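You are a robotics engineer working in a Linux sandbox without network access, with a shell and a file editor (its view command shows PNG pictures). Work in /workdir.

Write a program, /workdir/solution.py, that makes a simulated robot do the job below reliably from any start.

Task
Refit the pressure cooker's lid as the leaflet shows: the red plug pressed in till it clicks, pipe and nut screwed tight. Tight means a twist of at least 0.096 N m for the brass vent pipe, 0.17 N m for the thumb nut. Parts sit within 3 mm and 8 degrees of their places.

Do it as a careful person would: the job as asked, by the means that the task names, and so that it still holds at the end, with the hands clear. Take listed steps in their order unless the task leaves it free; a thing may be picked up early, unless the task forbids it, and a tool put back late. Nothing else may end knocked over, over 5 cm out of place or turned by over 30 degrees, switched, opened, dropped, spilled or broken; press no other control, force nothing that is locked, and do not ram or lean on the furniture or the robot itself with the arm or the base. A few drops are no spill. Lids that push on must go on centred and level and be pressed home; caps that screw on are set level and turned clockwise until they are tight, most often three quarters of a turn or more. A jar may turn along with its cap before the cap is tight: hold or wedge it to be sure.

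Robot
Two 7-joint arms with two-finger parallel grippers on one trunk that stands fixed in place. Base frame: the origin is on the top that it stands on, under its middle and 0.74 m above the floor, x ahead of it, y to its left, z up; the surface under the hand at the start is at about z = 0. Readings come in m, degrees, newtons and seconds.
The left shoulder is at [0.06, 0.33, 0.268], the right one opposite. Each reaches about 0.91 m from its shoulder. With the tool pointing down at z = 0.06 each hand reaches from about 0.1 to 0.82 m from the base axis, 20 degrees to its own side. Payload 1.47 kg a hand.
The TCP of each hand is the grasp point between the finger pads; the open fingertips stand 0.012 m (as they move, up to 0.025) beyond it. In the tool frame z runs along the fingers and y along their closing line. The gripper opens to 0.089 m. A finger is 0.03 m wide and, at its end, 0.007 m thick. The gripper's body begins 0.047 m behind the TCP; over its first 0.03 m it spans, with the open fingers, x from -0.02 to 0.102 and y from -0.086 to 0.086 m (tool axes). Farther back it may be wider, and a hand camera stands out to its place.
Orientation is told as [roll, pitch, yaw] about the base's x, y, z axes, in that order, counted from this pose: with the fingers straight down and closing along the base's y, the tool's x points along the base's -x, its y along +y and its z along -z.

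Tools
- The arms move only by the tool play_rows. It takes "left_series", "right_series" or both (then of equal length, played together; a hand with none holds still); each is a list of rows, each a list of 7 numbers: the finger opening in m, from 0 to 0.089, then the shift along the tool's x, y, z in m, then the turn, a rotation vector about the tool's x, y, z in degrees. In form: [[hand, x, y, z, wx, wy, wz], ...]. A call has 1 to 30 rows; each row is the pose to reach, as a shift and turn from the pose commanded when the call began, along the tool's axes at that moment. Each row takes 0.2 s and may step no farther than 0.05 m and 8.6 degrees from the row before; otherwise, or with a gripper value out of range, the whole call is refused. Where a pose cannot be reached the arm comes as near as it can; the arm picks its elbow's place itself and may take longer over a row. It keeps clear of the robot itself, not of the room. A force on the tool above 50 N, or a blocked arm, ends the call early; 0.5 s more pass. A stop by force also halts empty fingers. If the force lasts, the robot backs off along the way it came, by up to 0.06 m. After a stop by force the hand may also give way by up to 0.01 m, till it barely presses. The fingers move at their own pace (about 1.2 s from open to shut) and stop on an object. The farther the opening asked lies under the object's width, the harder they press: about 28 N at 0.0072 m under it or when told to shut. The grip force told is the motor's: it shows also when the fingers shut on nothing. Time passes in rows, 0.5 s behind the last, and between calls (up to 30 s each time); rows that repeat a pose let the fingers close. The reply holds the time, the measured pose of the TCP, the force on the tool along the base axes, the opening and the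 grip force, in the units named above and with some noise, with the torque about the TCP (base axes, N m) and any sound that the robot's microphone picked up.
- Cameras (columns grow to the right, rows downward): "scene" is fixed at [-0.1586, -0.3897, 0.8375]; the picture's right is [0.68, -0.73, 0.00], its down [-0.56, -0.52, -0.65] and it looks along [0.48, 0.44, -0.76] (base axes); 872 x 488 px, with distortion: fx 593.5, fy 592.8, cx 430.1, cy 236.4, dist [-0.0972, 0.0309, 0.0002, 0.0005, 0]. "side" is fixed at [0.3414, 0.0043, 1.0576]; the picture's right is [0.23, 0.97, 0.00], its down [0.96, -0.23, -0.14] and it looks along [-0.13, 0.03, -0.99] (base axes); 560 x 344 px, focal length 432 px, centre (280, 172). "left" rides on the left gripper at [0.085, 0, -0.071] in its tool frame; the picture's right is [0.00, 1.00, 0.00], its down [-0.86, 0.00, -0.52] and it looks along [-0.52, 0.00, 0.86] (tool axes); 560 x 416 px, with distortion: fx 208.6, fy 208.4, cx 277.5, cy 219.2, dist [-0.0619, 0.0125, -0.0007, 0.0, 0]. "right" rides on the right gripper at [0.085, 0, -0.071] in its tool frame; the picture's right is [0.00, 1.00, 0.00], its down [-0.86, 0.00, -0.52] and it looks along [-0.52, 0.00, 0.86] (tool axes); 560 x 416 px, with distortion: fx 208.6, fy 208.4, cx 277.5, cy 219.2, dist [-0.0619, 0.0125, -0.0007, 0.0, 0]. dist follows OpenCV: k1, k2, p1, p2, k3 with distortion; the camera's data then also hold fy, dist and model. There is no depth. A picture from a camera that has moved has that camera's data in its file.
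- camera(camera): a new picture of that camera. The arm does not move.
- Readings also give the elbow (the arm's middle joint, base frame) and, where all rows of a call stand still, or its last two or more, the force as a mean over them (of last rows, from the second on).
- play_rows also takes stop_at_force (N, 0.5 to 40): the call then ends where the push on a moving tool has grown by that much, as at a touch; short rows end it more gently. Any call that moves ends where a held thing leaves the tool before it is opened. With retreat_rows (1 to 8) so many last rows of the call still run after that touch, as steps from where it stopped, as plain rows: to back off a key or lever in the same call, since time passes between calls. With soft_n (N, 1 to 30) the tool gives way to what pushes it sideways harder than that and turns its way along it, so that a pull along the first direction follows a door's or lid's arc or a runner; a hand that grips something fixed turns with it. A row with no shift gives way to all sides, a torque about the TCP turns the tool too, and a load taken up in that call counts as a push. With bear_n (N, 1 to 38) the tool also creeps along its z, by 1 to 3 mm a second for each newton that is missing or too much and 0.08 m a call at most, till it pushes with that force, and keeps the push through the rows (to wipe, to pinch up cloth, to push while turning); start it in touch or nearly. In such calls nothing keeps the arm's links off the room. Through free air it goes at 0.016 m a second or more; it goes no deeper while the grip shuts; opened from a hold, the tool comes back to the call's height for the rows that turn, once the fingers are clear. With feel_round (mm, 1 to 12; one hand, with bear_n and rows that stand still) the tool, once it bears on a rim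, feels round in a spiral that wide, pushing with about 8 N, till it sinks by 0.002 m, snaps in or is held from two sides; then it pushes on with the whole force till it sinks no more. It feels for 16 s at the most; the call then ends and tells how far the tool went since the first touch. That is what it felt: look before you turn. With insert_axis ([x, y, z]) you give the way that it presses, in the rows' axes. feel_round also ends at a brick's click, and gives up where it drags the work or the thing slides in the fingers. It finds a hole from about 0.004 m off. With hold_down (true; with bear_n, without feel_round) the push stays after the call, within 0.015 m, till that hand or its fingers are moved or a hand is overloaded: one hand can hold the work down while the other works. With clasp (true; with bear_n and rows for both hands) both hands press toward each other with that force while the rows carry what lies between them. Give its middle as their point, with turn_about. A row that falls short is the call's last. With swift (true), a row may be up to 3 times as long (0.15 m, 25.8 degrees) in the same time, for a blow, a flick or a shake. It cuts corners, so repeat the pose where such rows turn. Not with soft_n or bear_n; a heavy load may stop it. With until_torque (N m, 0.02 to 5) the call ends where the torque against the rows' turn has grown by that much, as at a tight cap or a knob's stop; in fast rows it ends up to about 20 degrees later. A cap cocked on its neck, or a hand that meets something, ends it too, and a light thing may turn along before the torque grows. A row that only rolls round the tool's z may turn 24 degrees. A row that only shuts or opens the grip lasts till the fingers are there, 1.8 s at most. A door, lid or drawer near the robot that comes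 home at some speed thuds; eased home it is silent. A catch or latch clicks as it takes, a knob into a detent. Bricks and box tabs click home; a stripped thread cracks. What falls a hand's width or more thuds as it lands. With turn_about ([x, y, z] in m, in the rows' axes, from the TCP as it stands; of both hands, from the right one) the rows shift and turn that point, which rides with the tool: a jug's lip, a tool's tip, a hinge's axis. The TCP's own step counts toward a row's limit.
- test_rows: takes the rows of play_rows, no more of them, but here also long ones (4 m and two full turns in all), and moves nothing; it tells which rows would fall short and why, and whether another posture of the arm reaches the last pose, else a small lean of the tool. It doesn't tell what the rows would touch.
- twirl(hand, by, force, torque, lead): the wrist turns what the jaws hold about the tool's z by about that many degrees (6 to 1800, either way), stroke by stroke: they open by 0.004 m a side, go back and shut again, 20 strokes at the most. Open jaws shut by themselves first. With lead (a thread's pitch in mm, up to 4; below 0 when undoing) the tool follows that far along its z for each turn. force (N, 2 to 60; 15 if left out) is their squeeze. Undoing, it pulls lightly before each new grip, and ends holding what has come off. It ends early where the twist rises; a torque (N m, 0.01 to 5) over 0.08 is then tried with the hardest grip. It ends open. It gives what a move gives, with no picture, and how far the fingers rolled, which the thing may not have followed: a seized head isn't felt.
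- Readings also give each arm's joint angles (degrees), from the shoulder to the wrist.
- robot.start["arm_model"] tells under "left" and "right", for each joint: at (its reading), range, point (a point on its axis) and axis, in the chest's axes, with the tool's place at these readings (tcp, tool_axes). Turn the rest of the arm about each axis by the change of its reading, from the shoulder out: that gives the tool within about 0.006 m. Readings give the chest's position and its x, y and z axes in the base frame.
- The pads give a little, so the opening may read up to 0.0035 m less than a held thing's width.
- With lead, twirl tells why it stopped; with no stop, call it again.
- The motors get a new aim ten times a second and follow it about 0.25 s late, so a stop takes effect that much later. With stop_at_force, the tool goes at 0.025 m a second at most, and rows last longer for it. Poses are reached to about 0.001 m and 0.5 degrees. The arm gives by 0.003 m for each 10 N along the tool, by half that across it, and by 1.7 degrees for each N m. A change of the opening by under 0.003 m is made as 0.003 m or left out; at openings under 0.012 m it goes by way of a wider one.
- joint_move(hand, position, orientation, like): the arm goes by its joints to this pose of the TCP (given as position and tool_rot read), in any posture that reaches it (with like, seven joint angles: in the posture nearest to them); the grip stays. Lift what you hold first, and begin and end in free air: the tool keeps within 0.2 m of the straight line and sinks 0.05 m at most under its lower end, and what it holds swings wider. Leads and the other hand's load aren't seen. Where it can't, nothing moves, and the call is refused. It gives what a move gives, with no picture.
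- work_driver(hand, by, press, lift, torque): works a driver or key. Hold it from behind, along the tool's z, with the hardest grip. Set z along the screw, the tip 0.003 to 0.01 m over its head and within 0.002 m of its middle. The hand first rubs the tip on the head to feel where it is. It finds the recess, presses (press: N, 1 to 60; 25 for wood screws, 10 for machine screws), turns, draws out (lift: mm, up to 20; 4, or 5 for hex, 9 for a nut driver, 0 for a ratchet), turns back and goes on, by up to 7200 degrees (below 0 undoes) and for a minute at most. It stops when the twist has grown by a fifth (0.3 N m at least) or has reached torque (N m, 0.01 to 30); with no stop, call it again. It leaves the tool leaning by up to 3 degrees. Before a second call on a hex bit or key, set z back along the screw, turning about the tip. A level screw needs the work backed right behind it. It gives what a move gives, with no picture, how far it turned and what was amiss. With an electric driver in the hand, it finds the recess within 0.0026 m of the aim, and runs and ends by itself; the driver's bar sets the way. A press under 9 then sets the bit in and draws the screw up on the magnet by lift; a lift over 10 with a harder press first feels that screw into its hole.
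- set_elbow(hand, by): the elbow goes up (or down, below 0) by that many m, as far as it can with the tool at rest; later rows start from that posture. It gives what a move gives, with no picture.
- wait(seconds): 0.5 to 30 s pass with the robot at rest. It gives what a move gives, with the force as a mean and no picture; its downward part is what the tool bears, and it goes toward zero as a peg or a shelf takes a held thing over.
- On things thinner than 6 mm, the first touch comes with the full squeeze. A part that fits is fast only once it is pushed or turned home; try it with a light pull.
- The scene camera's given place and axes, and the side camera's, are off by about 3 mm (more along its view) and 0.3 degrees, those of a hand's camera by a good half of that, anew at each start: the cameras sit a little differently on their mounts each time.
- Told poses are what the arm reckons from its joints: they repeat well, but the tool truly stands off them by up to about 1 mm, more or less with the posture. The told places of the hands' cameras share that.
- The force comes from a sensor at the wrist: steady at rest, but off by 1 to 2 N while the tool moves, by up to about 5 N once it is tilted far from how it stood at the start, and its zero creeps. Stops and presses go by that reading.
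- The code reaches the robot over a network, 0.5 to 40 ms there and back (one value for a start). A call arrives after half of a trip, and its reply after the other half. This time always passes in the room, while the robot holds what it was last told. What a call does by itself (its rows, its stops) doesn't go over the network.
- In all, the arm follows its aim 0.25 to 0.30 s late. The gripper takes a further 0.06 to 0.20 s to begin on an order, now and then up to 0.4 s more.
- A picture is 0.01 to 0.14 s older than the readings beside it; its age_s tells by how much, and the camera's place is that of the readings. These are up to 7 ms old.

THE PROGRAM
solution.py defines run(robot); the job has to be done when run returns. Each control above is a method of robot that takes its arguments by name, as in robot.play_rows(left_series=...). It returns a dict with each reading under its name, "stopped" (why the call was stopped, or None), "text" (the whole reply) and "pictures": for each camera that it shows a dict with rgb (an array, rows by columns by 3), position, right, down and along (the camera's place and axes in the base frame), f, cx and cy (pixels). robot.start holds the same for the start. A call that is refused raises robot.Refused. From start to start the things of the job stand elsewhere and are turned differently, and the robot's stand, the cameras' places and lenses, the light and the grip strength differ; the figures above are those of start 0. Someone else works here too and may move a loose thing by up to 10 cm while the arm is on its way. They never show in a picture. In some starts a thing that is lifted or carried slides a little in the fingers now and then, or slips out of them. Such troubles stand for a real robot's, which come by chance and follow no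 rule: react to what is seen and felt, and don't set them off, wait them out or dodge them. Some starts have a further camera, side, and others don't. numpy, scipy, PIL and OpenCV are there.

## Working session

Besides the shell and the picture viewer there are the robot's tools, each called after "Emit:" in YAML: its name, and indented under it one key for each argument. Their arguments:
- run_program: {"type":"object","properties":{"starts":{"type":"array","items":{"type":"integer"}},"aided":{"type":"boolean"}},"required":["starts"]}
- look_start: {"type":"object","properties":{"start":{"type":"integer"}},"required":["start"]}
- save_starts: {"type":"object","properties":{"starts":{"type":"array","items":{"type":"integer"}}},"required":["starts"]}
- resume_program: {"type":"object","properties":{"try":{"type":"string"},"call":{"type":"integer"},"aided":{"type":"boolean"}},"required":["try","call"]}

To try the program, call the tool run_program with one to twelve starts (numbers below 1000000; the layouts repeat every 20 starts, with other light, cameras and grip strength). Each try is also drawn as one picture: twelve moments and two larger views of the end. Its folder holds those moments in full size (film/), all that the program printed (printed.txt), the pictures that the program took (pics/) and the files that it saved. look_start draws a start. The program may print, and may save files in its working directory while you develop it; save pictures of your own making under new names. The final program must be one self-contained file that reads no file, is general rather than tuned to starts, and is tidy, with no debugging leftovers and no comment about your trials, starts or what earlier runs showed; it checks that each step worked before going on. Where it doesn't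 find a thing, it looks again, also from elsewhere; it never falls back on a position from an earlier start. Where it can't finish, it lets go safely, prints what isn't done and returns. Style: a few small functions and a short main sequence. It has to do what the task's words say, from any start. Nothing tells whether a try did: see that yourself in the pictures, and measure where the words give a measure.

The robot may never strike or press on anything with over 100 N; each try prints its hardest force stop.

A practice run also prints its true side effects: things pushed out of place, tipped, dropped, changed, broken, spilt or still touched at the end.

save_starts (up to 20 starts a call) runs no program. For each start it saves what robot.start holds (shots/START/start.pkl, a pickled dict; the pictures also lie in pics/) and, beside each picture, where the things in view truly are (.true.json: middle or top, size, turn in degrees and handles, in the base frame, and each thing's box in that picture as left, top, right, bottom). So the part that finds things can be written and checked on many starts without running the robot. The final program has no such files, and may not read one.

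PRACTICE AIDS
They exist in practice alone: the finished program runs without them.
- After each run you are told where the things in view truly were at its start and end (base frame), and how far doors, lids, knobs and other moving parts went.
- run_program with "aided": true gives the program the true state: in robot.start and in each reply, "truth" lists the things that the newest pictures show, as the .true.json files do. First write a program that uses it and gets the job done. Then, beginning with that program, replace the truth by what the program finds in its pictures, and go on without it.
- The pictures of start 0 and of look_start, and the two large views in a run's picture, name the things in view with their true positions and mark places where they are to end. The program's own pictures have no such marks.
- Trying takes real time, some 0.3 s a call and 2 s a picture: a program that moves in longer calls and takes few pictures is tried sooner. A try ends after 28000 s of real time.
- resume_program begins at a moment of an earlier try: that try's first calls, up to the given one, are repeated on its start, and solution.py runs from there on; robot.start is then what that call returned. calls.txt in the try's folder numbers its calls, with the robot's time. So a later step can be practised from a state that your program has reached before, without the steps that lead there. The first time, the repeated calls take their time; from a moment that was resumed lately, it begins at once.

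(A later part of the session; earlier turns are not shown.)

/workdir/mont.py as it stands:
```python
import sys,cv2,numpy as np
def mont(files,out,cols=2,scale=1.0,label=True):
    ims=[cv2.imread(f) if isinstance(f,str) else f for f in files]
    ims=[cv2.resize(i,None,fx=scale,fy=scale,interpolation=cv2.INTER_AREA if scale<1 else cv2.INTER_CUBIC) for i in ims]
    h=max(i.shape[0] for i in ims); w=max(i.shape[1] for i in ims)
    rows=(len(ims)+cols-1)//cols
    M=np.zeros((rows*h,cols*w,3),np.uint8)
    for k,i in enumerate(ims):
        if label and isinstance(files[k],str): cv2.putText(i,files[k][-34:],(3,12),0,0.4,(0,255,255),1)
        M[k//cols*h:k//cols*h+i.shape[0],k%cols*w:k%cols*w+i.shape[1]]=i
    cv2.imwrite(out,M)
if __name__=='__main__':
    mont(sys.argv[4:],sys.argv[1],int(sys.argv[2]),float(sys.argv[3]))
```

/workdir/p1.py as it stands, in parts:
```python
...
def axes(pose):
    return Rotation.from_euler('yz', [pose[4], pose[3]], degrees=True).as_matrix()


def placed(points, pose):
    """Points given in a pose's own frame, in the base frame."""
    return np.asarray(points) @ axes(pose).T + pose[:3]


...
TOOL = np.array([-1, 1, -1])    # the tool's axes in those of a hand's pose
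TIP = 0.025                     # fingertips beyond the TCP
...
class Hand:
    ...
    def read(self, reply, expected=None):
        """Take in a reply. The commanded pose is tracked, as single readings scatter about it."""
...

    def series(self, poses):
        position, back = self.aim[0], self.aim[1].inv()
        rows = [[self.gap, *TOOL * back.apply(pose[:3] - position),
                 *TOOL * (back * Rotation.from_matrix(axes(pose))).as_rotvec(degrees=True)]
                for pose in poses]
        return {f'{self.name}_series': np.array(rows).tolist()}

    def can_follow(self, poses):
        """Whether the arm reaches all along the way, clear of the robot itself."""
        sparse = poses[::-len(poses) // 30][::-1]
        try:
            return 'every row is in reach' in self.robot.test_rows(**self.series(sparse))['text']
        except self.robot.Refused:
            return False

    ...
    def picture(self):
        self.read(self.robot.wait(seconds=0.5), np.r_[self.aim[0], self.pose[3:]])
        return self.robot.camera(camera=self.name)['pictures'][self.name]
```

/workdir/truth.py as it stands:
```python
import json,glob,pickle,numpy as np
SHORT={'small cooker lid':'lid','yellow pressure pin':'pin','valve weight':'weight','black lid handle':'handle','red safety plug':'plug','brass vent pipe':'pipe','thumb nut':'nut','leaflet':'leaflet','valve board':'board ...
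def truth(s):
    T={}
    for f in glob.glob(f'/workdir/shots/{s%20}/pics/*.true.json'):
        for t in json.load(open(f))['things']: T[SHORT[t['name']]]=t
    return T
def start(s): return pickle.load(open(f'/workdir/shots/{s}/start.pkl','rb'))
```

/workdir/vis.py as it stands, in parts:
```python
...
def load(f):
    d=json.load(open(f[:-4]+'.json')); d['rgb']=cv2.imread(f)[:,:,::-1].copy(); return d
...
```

View /workdir/v/a.png

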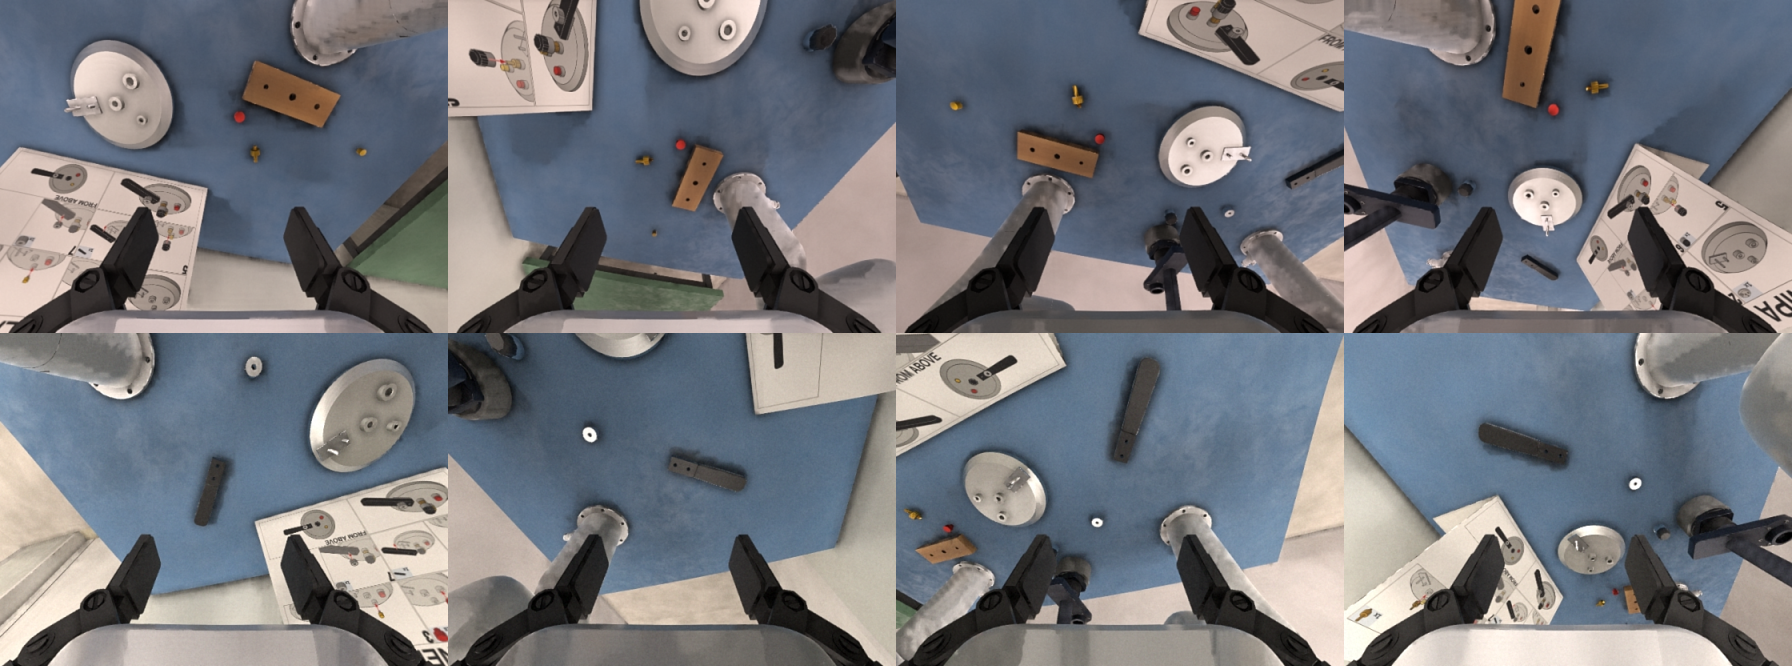

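```bash
cd /workdir && python3 - <<'EOF'
s=open('p1.py').read()
old=s[s.index("    def series(self, poses):"):s.index("    def can_follow")]
new='''    def series(self, poses):
        position, back = self.aim[0], self.aim[1].inv()
        rows, last = [], np.zeros(3)
        for pose in poses:
            turn = (back * Rotation.from_matrix(axes(pose))).as_rotvec(degrees=True)
            other_way = turn * (1 - 360 / max(np.linalg.norm(turn), 1))
            last = min(turn, other_way, key=lambda t: np.linalg.norm(t - last))
            rows.append([self.gap, *TOOL * back.apply(pose[:3] - position), *TOOL * last])
        return {f'{self.name}_series': np.array(rows).tolist()}

'''
s=s.replace(old,new); open('p1.py','w').write(s)
EOF
cat > t9.py <<'EOF'
import glob,cv2,numpy as np
from vis import load
from mont import mont
F=['runs/019_start1/pics/'+f for f in sorted(__import__('os').listdir('runs/019_start1/pics')) if f.endswith('png') and not f.startswith('000')]
F=[F[1],F[5]]+sorted(glob.glob('runs/007_start9/pics/*left.png'))[2:3]+sorted(glob.glob('runs/007_start16/pics/*right.png'))[2:3]+sorted(glob.glob('runs/005_start0/pics/*right.png'))[1:2]+['runs/011_start0/pics/074_left.png']
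o=[]
for f in F:
    rgb=load(f)['rgb']; L=np.log(cv2.GaussianBlur(rgb.astype(np.float32),(0,0),.8)+6)
    b=L[...,2]-L[...,0]; t=b>np.percentile(b[:360],85)-.2; m=np.median(L[:360][t[:360]],0); D=L-m
    print(f,np.exp(m).round(),(m[2]-m[0]).round(2),t.mean().round(2),np.percentile((D[...,0]-D[...,2])[t],[5,50,95]).round(2))
    o.append(rgb[:,:,::-1].copy()); o.append(cv2.applyColorMap(np.clip((D[...,0]-D[...,2]+.2)*255/1.0,0,255).astype(np.uint8),cv2.COLORMAP_JET))
mont(o,'v/a.png',4,.8)
EOF
python3 t9.py
```

```text
runs/019_start1/pics/009_left.png [ 89. 101. 121.] 0.3 0.43 [-0.05 -0.01  0.07]
runs/019_start1/pics/032_right.png [ 90. 108. 126.] 0.34 0.48 [-0.04  0.    0.07]
runs/007_start9/pics/010_left.png [64. 73. 86.] 0.29 0.54 [-0.04 -0.    0.07]
runs/007_start16/pics/038_right.png [ 83.  99. 122.] 0.39 0.55 [-0.05 -0.    0.08]
runs/005_start0/pics/004_right.png [ 83. 110. 143.] 0.54 0.64 [-0.02  0.01  0.13]
runs/011_start0/pics/074_left.png [ 70.  88. 112.] 0.47 0.52 [-0.04 -0.01  0.13]
```

View /workdir/v/a.png

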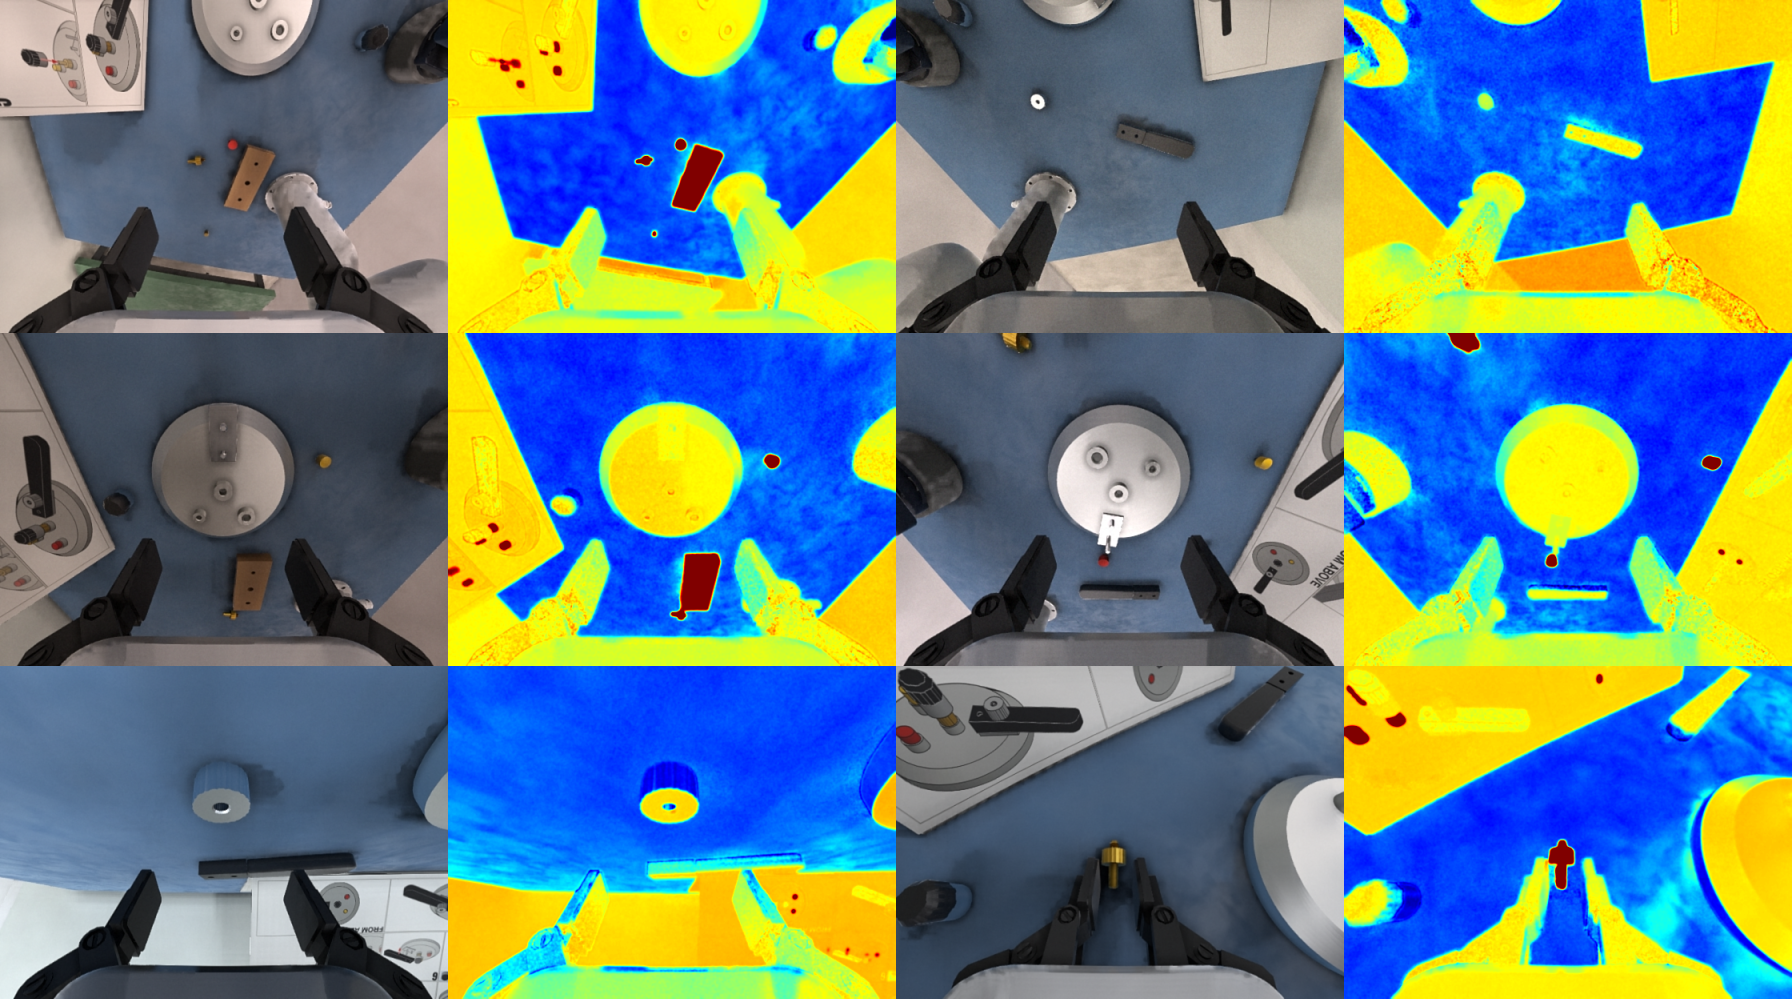

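```bash
cd /workdir && cat > p2.py <<'EOF'


def box(x, y, z, spacing=0.013):
    """Points that fill a box, given by its ranges."""
    ticks = [np.linspace(a, b, int(abs(b - a) / spacing) + 2) for a, b in (x, y, z)]
    return np.array(list(product(*ticks)))


def finger_boxes(gap):
    """Pads and links of both fingers, in the hand's frame (x away from its camera, z up)."""
    g = gap / 2
    one = [box((-0.015, 0.015), (g, g + 0.007), (-TIP, -0.012)),
           box((-0.016, 0.016), (g, g + 0.014), (-0.012, 0.012)),
           box((-0.019, 0.019), (g, g + 0.027), (0.012, 0.035)),
           box((-0.022, 0.022), (0.6 * g, g + 0.044), (0.035, 0.075), 0.02)]
    return one + [points * [1, -1, 1] for points in one]


HAND_BODY = np.concatenate([box((-0.042, 0.042), (-0.066, 0.066), (0.075, 0.17), 0.025),
                            box((-0.108, -0.04), (-0.018, 0.018), (0.062, 0.11), 0.02),
                            box((0.04, 0.06), (-0.024, 0.024), (0.082, 0.13), 0.025),
                            box((-0.05, 0.05), (-0.05, 0.05), (0.17, 0.31), 0.035)])


# ------------------------------------------------------------------- things

def ring(x, y, z, radius, count):
    """A level circle as edge pieces: each a point and one a little farther along."""
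    angle = np.linspace(0, 2 * np.pi, count, endpoint=False)[:, None] + [0, 0.01]
    return np.stack([x + radius * np.cos(angle), y + radius * np.sin(angle), z + 0 * angle], -1)


def polyline(corners, z, spacing=0.003):
    """A level line through these corners, as edge pieces."""
    pieces = []
    for a, b in zip(corners, corners[1:]):
        a, b = np.r_[a, z], np.r_[b, z]
        share = np.linspace(0, 1, int(np.linalg.norm(b - a) / spacing) + 3)[1:-1, None] + [0, 0.001]
        pieces.append(a + share[..., None] * (b - a))
    return np.concatenate(pieces)


def barrel_edges(radius, low, high, eye):
    """The edges of a cylinder about z that show to an eye."""
    near, far = (high, low) if eye[2] > (low + high) / 2 else (low, high)
    facing = np.arctan2(eye[1], eye[0])
    limb = np.arccos(min(radius / np.hypot(*eye[:2]), 0.99))
    at = lambda a, z: np.stack(np.broadcast_arrays(radius * np.cos(a), radius * np.sin(a), z), -1)
    heights = np.linspace(low, high, 7)[1:-1, None] + [0, 0.0001]
    return np.concatenate([ring(0, 0, near, radius, 28),
                           at(facing + np.linspace(-limb, limb, 10)[:, None] + [0, 0.01], far),
                           at(facing - limb, heights), at(facing + limb, heights)])


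class Shape:
    """A thing's form about its own middle.

    barrels: (radius, from, to, shows its colour), with heights from the foot.
    glossy: only the upper side shows the colour; the rest mirrors the table.
    """

    def __init__(self, colour, height, barrels=(), glossy=False, outline=None, edges=None):
        self.colour, self.height, self.glossy = colour, height, glossy
        foot = np.array([0, 0, height / 2])
        self.barrels = [(r, a - foot[2], b - foot[2]) for r, a, b, shows in barrels if shows]
        self.solids = [(np.r_[ring(0, 0, a, r, 16), ring(0, 0, b, r, 16)][:, 0] - foot, shows)
                       for r, a, b, shows in barrels]
        if outline is not None:
            prism = np.concatenate([polyline(outline, z, 0.01)[:, 0] for z in (0, height)])
            self.solids.append((prism - foot, True))
        self.marks = None if edges is None else np.concatenate(edges) - foot
        self.points = np.concatenate([points for points, _ in self.solids])
        self.size = np.ptp(self.points, axis=0).max()
        self.radius = self.points[:, 1].max()

    def rest(self, pitch):
        """Height of the middle over what it stands or lies on."""
        return self.radius if pitch == 90 else self.height / 2

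    def edges(self, pose, eye):
        if self.marks is not None:
            return placed(self.marks, pose)
        eye = (eye - pose[:3]) @ axes(pose)
        return placed(np.concatenate([barrel_edges(*barrel, eye) for barrel in self.barrels]), pose)


LID_TOP = 0.0265
PLATE = [(0.0345, -0.0135), (0.088, -0.0135), (0.088, 0.0135), (0.0345, 0.0135), (0.0345, -0.0135)]
HALF_HANDLE = [(-0.0815, 0.014), (-0.0285, 0.014), (0.066, 0.0165), (0.076, 0.0135), (0.0815, 0.006)]
HANDLE = HALF_HANDLE + [(x, -y) for x, y in HALF_HANDLE[::-1]] + HALF_HANDLE[:1]
SHAPES = {
    'lid': Shape('grey', LID_TOP, [(0.09, 0, 0.012, True), (0.074, 0.012, LID_TOP, True)], True, edges=[
        ring(0, 0, 0.012, 0.09, 90), ring(0, 0, LID_TOP, 0.074, 90), polyline(PLATE, 0.03),
        ring(-0.036, -0.03, 0.036, 0.011, 24), ring(-0.036, 0.03, 0.036, 0.008, 24)]),
    'plug': Shape('red', 0.019, [(0.005, 0, 0.008, True), (0.009, 0.008, 0.0178, True)]),
    'pin': Shape('gold', 0.021, [(0.003, 0, 0.009, False), (0.0065, 0.009, 0.0205, True)]),
    'pipe': Shape('gold', 0.037, [(0.004, 0, 0.0095, True), (0.0093, 0.0095, 0.0205, True),
                                  (0.003, 0.0205, 0.037, True)]),
    'handle': Shape('dull', 0.016, glossy=True, outline=HANDLE, edges=[
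        polyline(HANDLE, 0.016), ring(-0.0705, 0, 0.016, 0.0037, 20), ring(-0.0435, 0, 0.016, 0.0037, 20)]),
    'weight': Shape('black', 0.032, [(0.013, 0, 0.015, False), (0.0143, 0.015, 0.0276, True),
                                     (0.0108, 0.0276, 0.032, True)], True),
    'nut': Shape('bright', 0.014, [(0.0125, 0, 0.014, True), (0.0037, 0.0139, 0.014, True)], True),
}


# ------------------------------------------------------------------- vision

def ramp(value, zero, one):
    return np.clip((value - zero) / (one - zero), 0, 1).astype(np.float32)


def colour_masks(rgb):
    """How much each pixel shows each colour, judged against the blue table."""
    light = np.log(cv2.GaussianBlur(rgb.astype(np.float32), (0, 0), 0.6) + 6)
    blue = light[..., 2] - light[..., 0]
    table = np.median(light[blue > np.percentile(blue, 88) - 0.15], axis=0)
    red, green, blue = np.moveaxis(light - table, 2, 0)
    warm, reddish = ramp(red - blue, 0.55, 0.85), ramp(red - green, 0.7, 0.95)
    bare = ramp(red - blue, 0.3, 0.15)
    grey = (1 - bare) * (1 - warm)
    return {'table': bare, 'grey': grey, 'red': reddish,
            'gold': warm * (1 - reddish) * ramp(green - blue, 0.2, 0.8),
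            'dull': grey * ramp(green, 0.4, 0.15), 'bright': grey * ramp(green, -0.35, -0.05),
            'black': np.maximum(grey * ramp(green, -0.05, -0.35), ramp(green, -0.7, -1) * (1 - warm))}


class View:
    """A picture from a hand's camera."""

    def __init__(self, picture, pose, gap, mount=None):
        self.picture = picture
        self.mounted(np.zeros(6) if mount is None else mount)
        self.image = cv2.GaussianBlur(np.sqrt(picture['rgb'].astype(np.float32)), (0, 0), 0.6)
        self.open = np.ones(self.image.shape[:2], np.float32)
        self.open[int(0.88 * len(self.open)):] = 0
        for points in finger_boxes(gap):
            self.hide(placed(points, pose))
        self.masks = colour_masks(picture['rgb'])

    def mounted(self, mount):
        """Correct the camera's told place by a shift and a turn along its own axes."""
        u, _, v = np.linalg.svd(np.transpose([self.picture[k] for k in ('right', 'down', 'along')]))
        self.eye = self.picture['position'] + u @ v @ mount[:3]
        self.axes = u @ v @ Rotation.from_rotvec(mount[3:]).as_matrix()

    def hide(self, points):
        hull = cv2.convexHull(self.pixels(points).round().astype(np.int32))
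        cv2.fillConvexPoly(self.open, hull, 0)
        cv2.polylines(self.open, [hull], True, 0, 3)

    def pixels(self, points):
        lens = self.picture
        k1, k2, p1, p2, k3 = lens.get('dist', np.zeros(5))
        seen = (points - self.eye) @ self.axes
        x, y = np.moveaxis(np.clip(seen[..., :2] / np.maximum(seen[..., 2:], 1e-3), -2.5, 2.5), -1, 0)
        r = x * x + y * y
        scale = 1 + r * (k1 + r * (k2 + r * k3))
        return np.stack([lens['cx'] + lens['f'] * (x * scale + 2 * p1 * x * y + p2 * (r + 2 * x * x)),
                         lens['cy'] + lens.get('fy', lens['f']) * (y * scale + p1 * (r + 2 * y * y)
                                                                   + 2 * p2 * x * y)], -1)

    def sample(self, colour, points):
        """The colour's share at these points, and whether they are in sight."""
        where = self.pixels(points).astype(np.float32)
        in_sight = cv2.remap(self.open, where, None, cv2.INTER_LINEAR)
        return cv2.remap(self.masks[colour], where, None, cv2.INTER_LINEAR) * in_sight, in_sight

    def edges(self, pieces, reach):
        """For each edge piece: its normal, where the picture's edge lies along it, and how clear it is."""
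        ends = self.pixels(pieces)
        normal = (ends[:, 1] - ends[:, 0])[:, ::-1] * [1, -1]
        normal /= np.linalg.norm(normal, axis=1)[:, None] + 1e-12
        across = np.arange(-reach - 1, reach + 1.1, 0.25)
        where = (ends[:, :1] + across[:, None] * normal[:, None]).astype(np.float32)
        profile = cv2.remap(self.image, where, None, cv2.INTER_CUBIC, borderMode=cv2.BORDER_REPLICATE)
        step = np.linalg.norm(profile[:, 4:] - profile[:, :-4], axis=2)
        before, here, after, across = step[:, :-2], step[:, 1:-1], step[:, 2:], across[3:-3]
        peaks = here * (here >= before) * (here > after)
        best = np.arange(len(ends)), np.argmax(peaks * np.exp(-(across / reach) ** 2), axis=1)
        fine = (before - after)[best] / ((before + after - 2 * here)[best] - 1e-6)
        offset = across[best[1]] + np.clip(fine / 8, -0.25, 0.25)
        in_sight = cv2.remap(self.open, where, None, cv2.INTER_NEAREST).min(axis=1)
        return normal, np.sum(normal * ends[:, 0], axis=1) + offset, np.minimum(peaks[best] / 0.6, 1) * in_sight


def level_grid(xs, ys, z):
    return np.stack(np.broadcast_arrays(xs[:, None], ys, z), -1)


def stencil(shape, pose, view, cell, size=64):
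    """Weights that favour the colour inside the thing's outline and none around it."""
    inside, whole = np.zeros((2, size, size), np.uint8)
    for points, shows in shape.solids:
        points = placed(points, pose)
        rays = points - view.eye
        flat = ((view.eye + rays * (pose[2] - view.eye[2]) / rays[:, 2:] - pose[:3]) / cell)[:, 1::-1]
        flat = (16 * (flat + size // 2)).astype(np.int32)
        cv2.fillConvexPoly(whole, cv2.convexHull(flat), 255, cv2.LINE_AA, 4)
        if shows:
            upper = points[:, 2] > points[:, 2].mean() - (0.0001 if shape.glossy else 1)
            cv2.fillConvexPoly(inside, cv2.convexHull(flat[upper]), 255, cv2.LINE_AA, 4)
    inside = cv2.erode(inside, np.ones((2, 2))) // 2 + cv2.erode(inside, np.ones((2, 2)), anchor=(0, 0)) // 2
    around = cv2.dilate(whole, cv2.getStructuringElement(cv2.MORPH_ELLIPSE, (9, 9))) - whole
    return (inside / max(inside.sum(), 1) - around / max(around.sum(), 1)).astype(np.float32)


def attitudes(name):
    """The ways (yaw, pitch) in which a thing may rest."""
    if name == 'lid':
        return [(0, 0)]
    if name == 'handle':
        return [(yaw, 0) for yaw in range(0, 180, 5)]
    return [(0, 0)] + [(0, 180)] * (name in ('plug', 'pin')) + [(yaw, 90) for yaw in range(0, 360, 15)]


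def match(name, views, spot, floor, ways=None):
    """The score (up to 1) and pose of the best fit of a thing's outline near a spot."""
    shape = SHAPES[name]
    cell = (1.15 * shape.size + 0.05) / 64
    span = np.arange(-44, 44) * cell
    sees = lambda view: view.sample('table', np.array([[[*spot, floor + 0.01]]]))[1][0, 0] > 0.5
    views = sorted(filter(sees, views), key=lambda view: np.linalg.norm(view.eye[:2] - spot))[:4]
    best, patches = (0, None), {}
    for yaw, pitch in (ways or attitudes(name)) if views else []:
        pose = np.r_[spot, floor + shape.rest(pitch), yaw, pitch]
        if pitch not in patches:
            grid = level_grid(spot[0] + span, spot[1] + span, pose[2])
            patches[pitch] = [view.sample(shape.colour, grid)[0] for view in views]
        scores = np.mean([cv2.matchTemplate(patch, stencil(shape, pose, view, cell), cv2.TM_CCORR)
                          for patch, view in zip(patches[pitch], views)], axis=0)
        score = scores.max() - 0.03 * (pitch != 0)
        if score > best[0]:
            pose[:2] += (np.array(np.unravel_index(scores.argmax(), scores.shape)) - 12) * cell
            best = score, pose
    return best


def fit_edges(views, edges_for, start, reaches=(7, 4, 2.5, 1.5, 1.2), prior=lambda x: []):
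    """Fit parameters so that edges_for(parameters, view) lie on the pictures' edges."""
    x = np.array(start, float)
    for reach in reaches:
        found = [view.edges(edges_for(x, view), reach) for view in views]

        def misses(x):
            return np.concatenate([weight * (np.sum(normal * view.pixels(edges_for(x, view)[:, 0]), 1) - at)
                                   for view, (normal, at, weight) in zip(views, found)] + [prior(x)])
        x = optimize.least_squares(misses, x, loss='cauchy', f_scale=reach / 4, x_scale='jac', max_nfev=6).x
    return x


def agreement(shape, pose, views):
    """The share of a thing's edges that the pictures show where the pose has them."""
    shares = []
    for view in views:
        pieces = shape.edges(pose, view.eye)
        normal, at, weight = view.edges(pieces, 2)
        miss = np.sum(normal * view.pixels(pieces[:, 0]), axis=1) - at
        shares.append(np.mean(weight * np.exp(-miss ** 2)))
    return np.mean(shares)


def refine(name, views, pose):
    """The pose fitted to the pictures' edges; for lid and handle also the way they point."""
    shape = SHAPES[name]
    turns = name in ('lid', 'handle') or pose[4] == 90
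    posed = lambda x: np.array([x[0], x[1], pose[2], x[2] if turns else pose[3], pose[4]])
    fit = lambda x: posed(fit_edges(views, lambda x, view: shape.edges(posed(x), view.eye), x[[0, 1, 3]]))
    quality = lambda guess: agreement(shape, guess, views)
    turned = lambda guess, by: guess + [0, 0, 0, by, 0]
    if name == 'lid':
        centred = fit(pose)
        return fit(max((turned(centred, by) for by in np.arange(0, 360, 1.5)), key=quality))
    if name == 'handle':
        return max(fit(pose), fit(turned(pose, 180)), key=quality)
    return fit(pose)


def measure_mount(views, lid):
    """How the camera truly sits on the hand, from views of the lid from several sides."""
    def edges_for(x, view):
        view.mounted(x[3:])
        return SHAPES['lid'].edges(np.array([x[0], x[1], lid[2], x[2], 0]), view.eye)
    x = fit_edges(views, edges_for, np.r_[lid[[0, 1, 3]], np.zeros(6)], (8, 5, 3, 2, 1.5, 1.2),
                  lambda x: 100 * x[6:])
    for view in views:
        view.mounted(x[3:])
    return x[3:], np.array([x[0], x[1], lid[2], x[2], 0])
EOF
cat > t10.py <<'EOF'
exec(open('p1.py').read()+open('p2.py').read())
import pickle,time,sys
from truth import truth
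from mont import mont
np.set_printoptions(precision=4,suppress=True)
for s in (1,6):
    S=pickle.load(open(f'runs/019_start{s}/survey.pkl','rb')); T=truth(s)
    t=time.time(); V=[View(p,pose,w) for _,p,pose,w in S]; print(time.time()-t)
    for n in SHAPES:
        if n not in T: continue
        t=time.time(); sc,p=match(n,V,np.array(T[n]['centre'][:2])+.004,0); t1=time.time()-t
        vs=sorted(V,key=lambda v:-agreement(SHAPES[n],p,[v]))[:3]
        q=refine(n,vs,p)
        print(s,n,round(sc,2),p,q,T[n]['centre'],T[n]['yaw'],'%.2f %.2f'%(t1,time.time()-t),{m:round(float(match(m,V,p[:2],0)[0]),2) for m in SHAPES if m!=n})
o=[(v.picture['rgb'][:,:,::-1]*(.4+.6*v.open[...,None])+60*(1-v.open[...,None])*[0,0,1]).astype(np.uint8) for v in V[:2]]
mont(o,'v/a.png',2)
EOF
python3 t10.py
```

```text
0.2835581302642822
1 lid 0.83 [0.276  0.037  0.0132 0.     0.    ] [  0.2755   0.0353   0.0132 290.3525   0.    ] [0.276, 0.037, 0.03] -69.0 0.02 1.33 {'plug': 0.0, 'pin': 0.0, 'pipe': 0.0, 'handle': 0.13, 'weight': 0.07, 'nut': 0.07}
1 plug 0.82 [0.2385 0.2446 0.0095 0.     0.    ] [0.2395 0.2455 0.0095 0.     0.    ] [0.24, 0.245, 0.01] 42.0 0.12 0.23 {'lid': 0.03, 'pin': 0.0, 'pipe': 0.0, 'handle': 0.11, 'weight': 0.32, 'nut': 0.0}
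1 pin 0.57 [0.2254 0.5147 0.0105 0.     0.    ] [0.2254 0.5147 0.0105 0.     0.    ] [0.226, 0.513, 0.011] 132.0 0.10 0.20 {'lid': 0.01, 'plug': 0.0, 'pipe': 0.31, 'handle': 0.05, 'weight': 0.09, 'nut': 0.22}
1 pipe 0.71 [ 0.3007  0.3027  0.0093 30.     90.    ] [ 0.3009  0.3028  0.0093 24.371  90.    ] [0.301, 0.303, 0.01] 26.0 0.13 0.43 {'lid': 0.03, 'plug': 0.0, 'pin': 0.67, 'handle': 0.07, 'weight': 0.13, 'nut': 0.04}
1 handle 0.88 [  0.3316  -0.2697   0.008  145.       0.    ] [  0.333   -0.2706   0.008  325.5281   0.    ] [0.335, -0.27, 0.008] -34.0 0.15 0.33 {'lid': 0.2, 'plug': 0.0, 'pin': 0.0, 'pipe': 0.0, 'weight': 0.42, 'nut': 0.03}
1 weight 0.65 [  0.0879   0.0121   0.0143 105.      90.    ] [  0.0897   0.0136   0.0143 109.5778  90.    ] [0.092, 0.019, 0.016] -94.0 0.11 0.31 {'lid': 0.25, 'plug': 0.0, 'pin': 0.0, 'pipe': 0.0, 'handle': 0.41, 'nut': 0.09}
1 nut 0.87 [ 0.1451 -0.1307  0.007   0.      0.    ] [ 0.1454 -0.1314  0.007   0.      0.    ] [0.146, -0.131, 0.007] -70.0 0.12 0.23 {'lid': 0.02, 'plug': 0.0, 'pin': 0.0, 'pipe': 0.0, 'handle': 0.03, 'weight': 0.04}
0.3669445514678955
6 lid 0.9 [ 0.175  -0.121   0.0132  0.      0.    ] [  0.1757  -0.1203   0.0132 181.7434   0.    ] [0.175, -0.117, 0.03] -178.0 0.01 1.32 {'plug': 0.0, 'pin': 0.0, 'pipe': 0.0, 'handle': 0.16, 'weight': 0.05, 'nut': 0.02}
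6 plug 0.75 [ 0.3117 -0.0466  0.0095  0.      0.    ] [ 0.311  -0.0479  0.0095  0.      0.    ] [0.311, -0.044, 0.01] 12.0 0.12 0.22 {'lid': 0.09, 'pin': 0.0, 'pipe': 0.0, 'handle': 0.14, 'weight': 0.16, 'nut': 0.01}
6 pin 0.64 [0.4574 0.0666 0.0105 0.     0.    ] [0.4584 0.0653 0.0105 0.     0.    ] [0.458, 0.066, 0.011] 92.0 0.11 0.19 {'lid': 0.02, 'plug': 0.0, 'pipe': 0.39, 'handle': 0.04, 'weight': 0.03, 'nut': 0.14}
6 pipe 0.7 [  0.2851   0.3521   0.0093 195.      90.    ] [  0.2856   0.3509   0.0093 191.7047  90.    ] [0.284, 0.351, 0.01] -168.0 0.10 0.36 {'lid': 0.02, 'plug': 0.0, 'pin': 0.7, 'handle': 0.07, 'weight': 0.12, 'nut': 0.04}
6 handle 0.87 [ 0.3693 -0.1817  0.008  35.      0.    ] [  0.3675  -0.1827   0.008  213.9839   0.    ] [0.369, -0.182, 0.008] -146.0 0.15 0.35 {'lid': 0.18, 'plug': 0.0, 'pin': 0.0, 'pipe': 0.0, 'weight': 0.5, 'nut': 0.0}
6 weight 0.59 [  0.1353   0.0242   0.0143 135.      90.    ] [  0.1336   0.0242   0.0143 141.2213  90.    ] [0.134, 0.027, 0.016] -178.0 0.12 0.34 {'lid': 0.1, 'plug': 0.0, 'pin': 0.0, 'pipe': 0.0, 'handle': 0.19, 'nut': 0.02}
6 nut 0.6 [ 0.4153 -0.0642  0.007   0.      0.    ] [ 0.4149 -0.0654  0.007   0.      0.    ] [0.415, -0.062, 0.007] 9.0 0.12 0.24 {'lid': 0.07, 'plug': 0.0, 'pin': 0.0, 'pipe': 0.0, 'handle': 0.18, 'weight': 0.17}
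```

View /workdir/v/a.png

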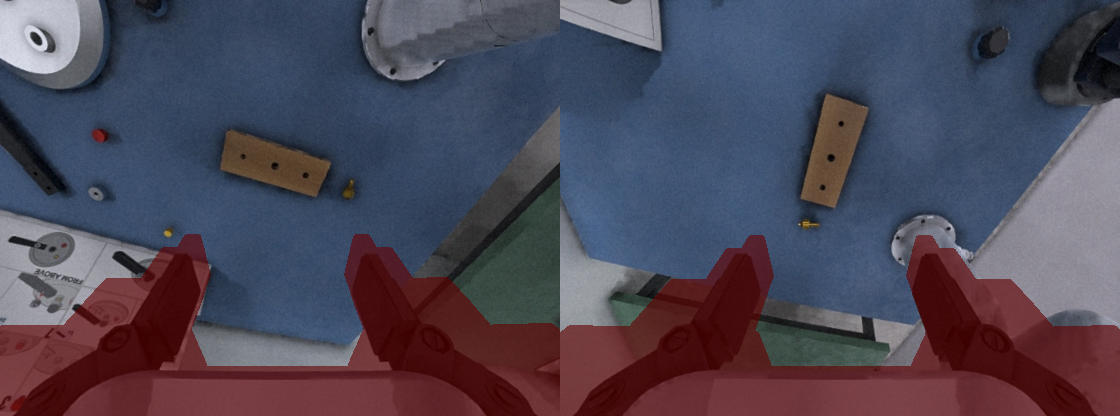

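```bash
cd /workdir && ls
```

```text
b2.py
b3.py
base.py
cal.pkl
e1.py
e10.py
e11.py
e12.py
e13.py
e14.py
e2.py
e3.py
e4.py
e5.py
e6.py
e7.py
e8.py
e9.py
kin.py
lidfit.py
mk.sh
mont.py
p1.py
p2.py
pics
pp.py
runs
shots
solution.py
start0
t1.py
t10.py
t2.py
t3.py
t4.py
t5.py
t6.py
t7.py
t8.py
t9.py
tab.py
truth.py
v
vis.py
```

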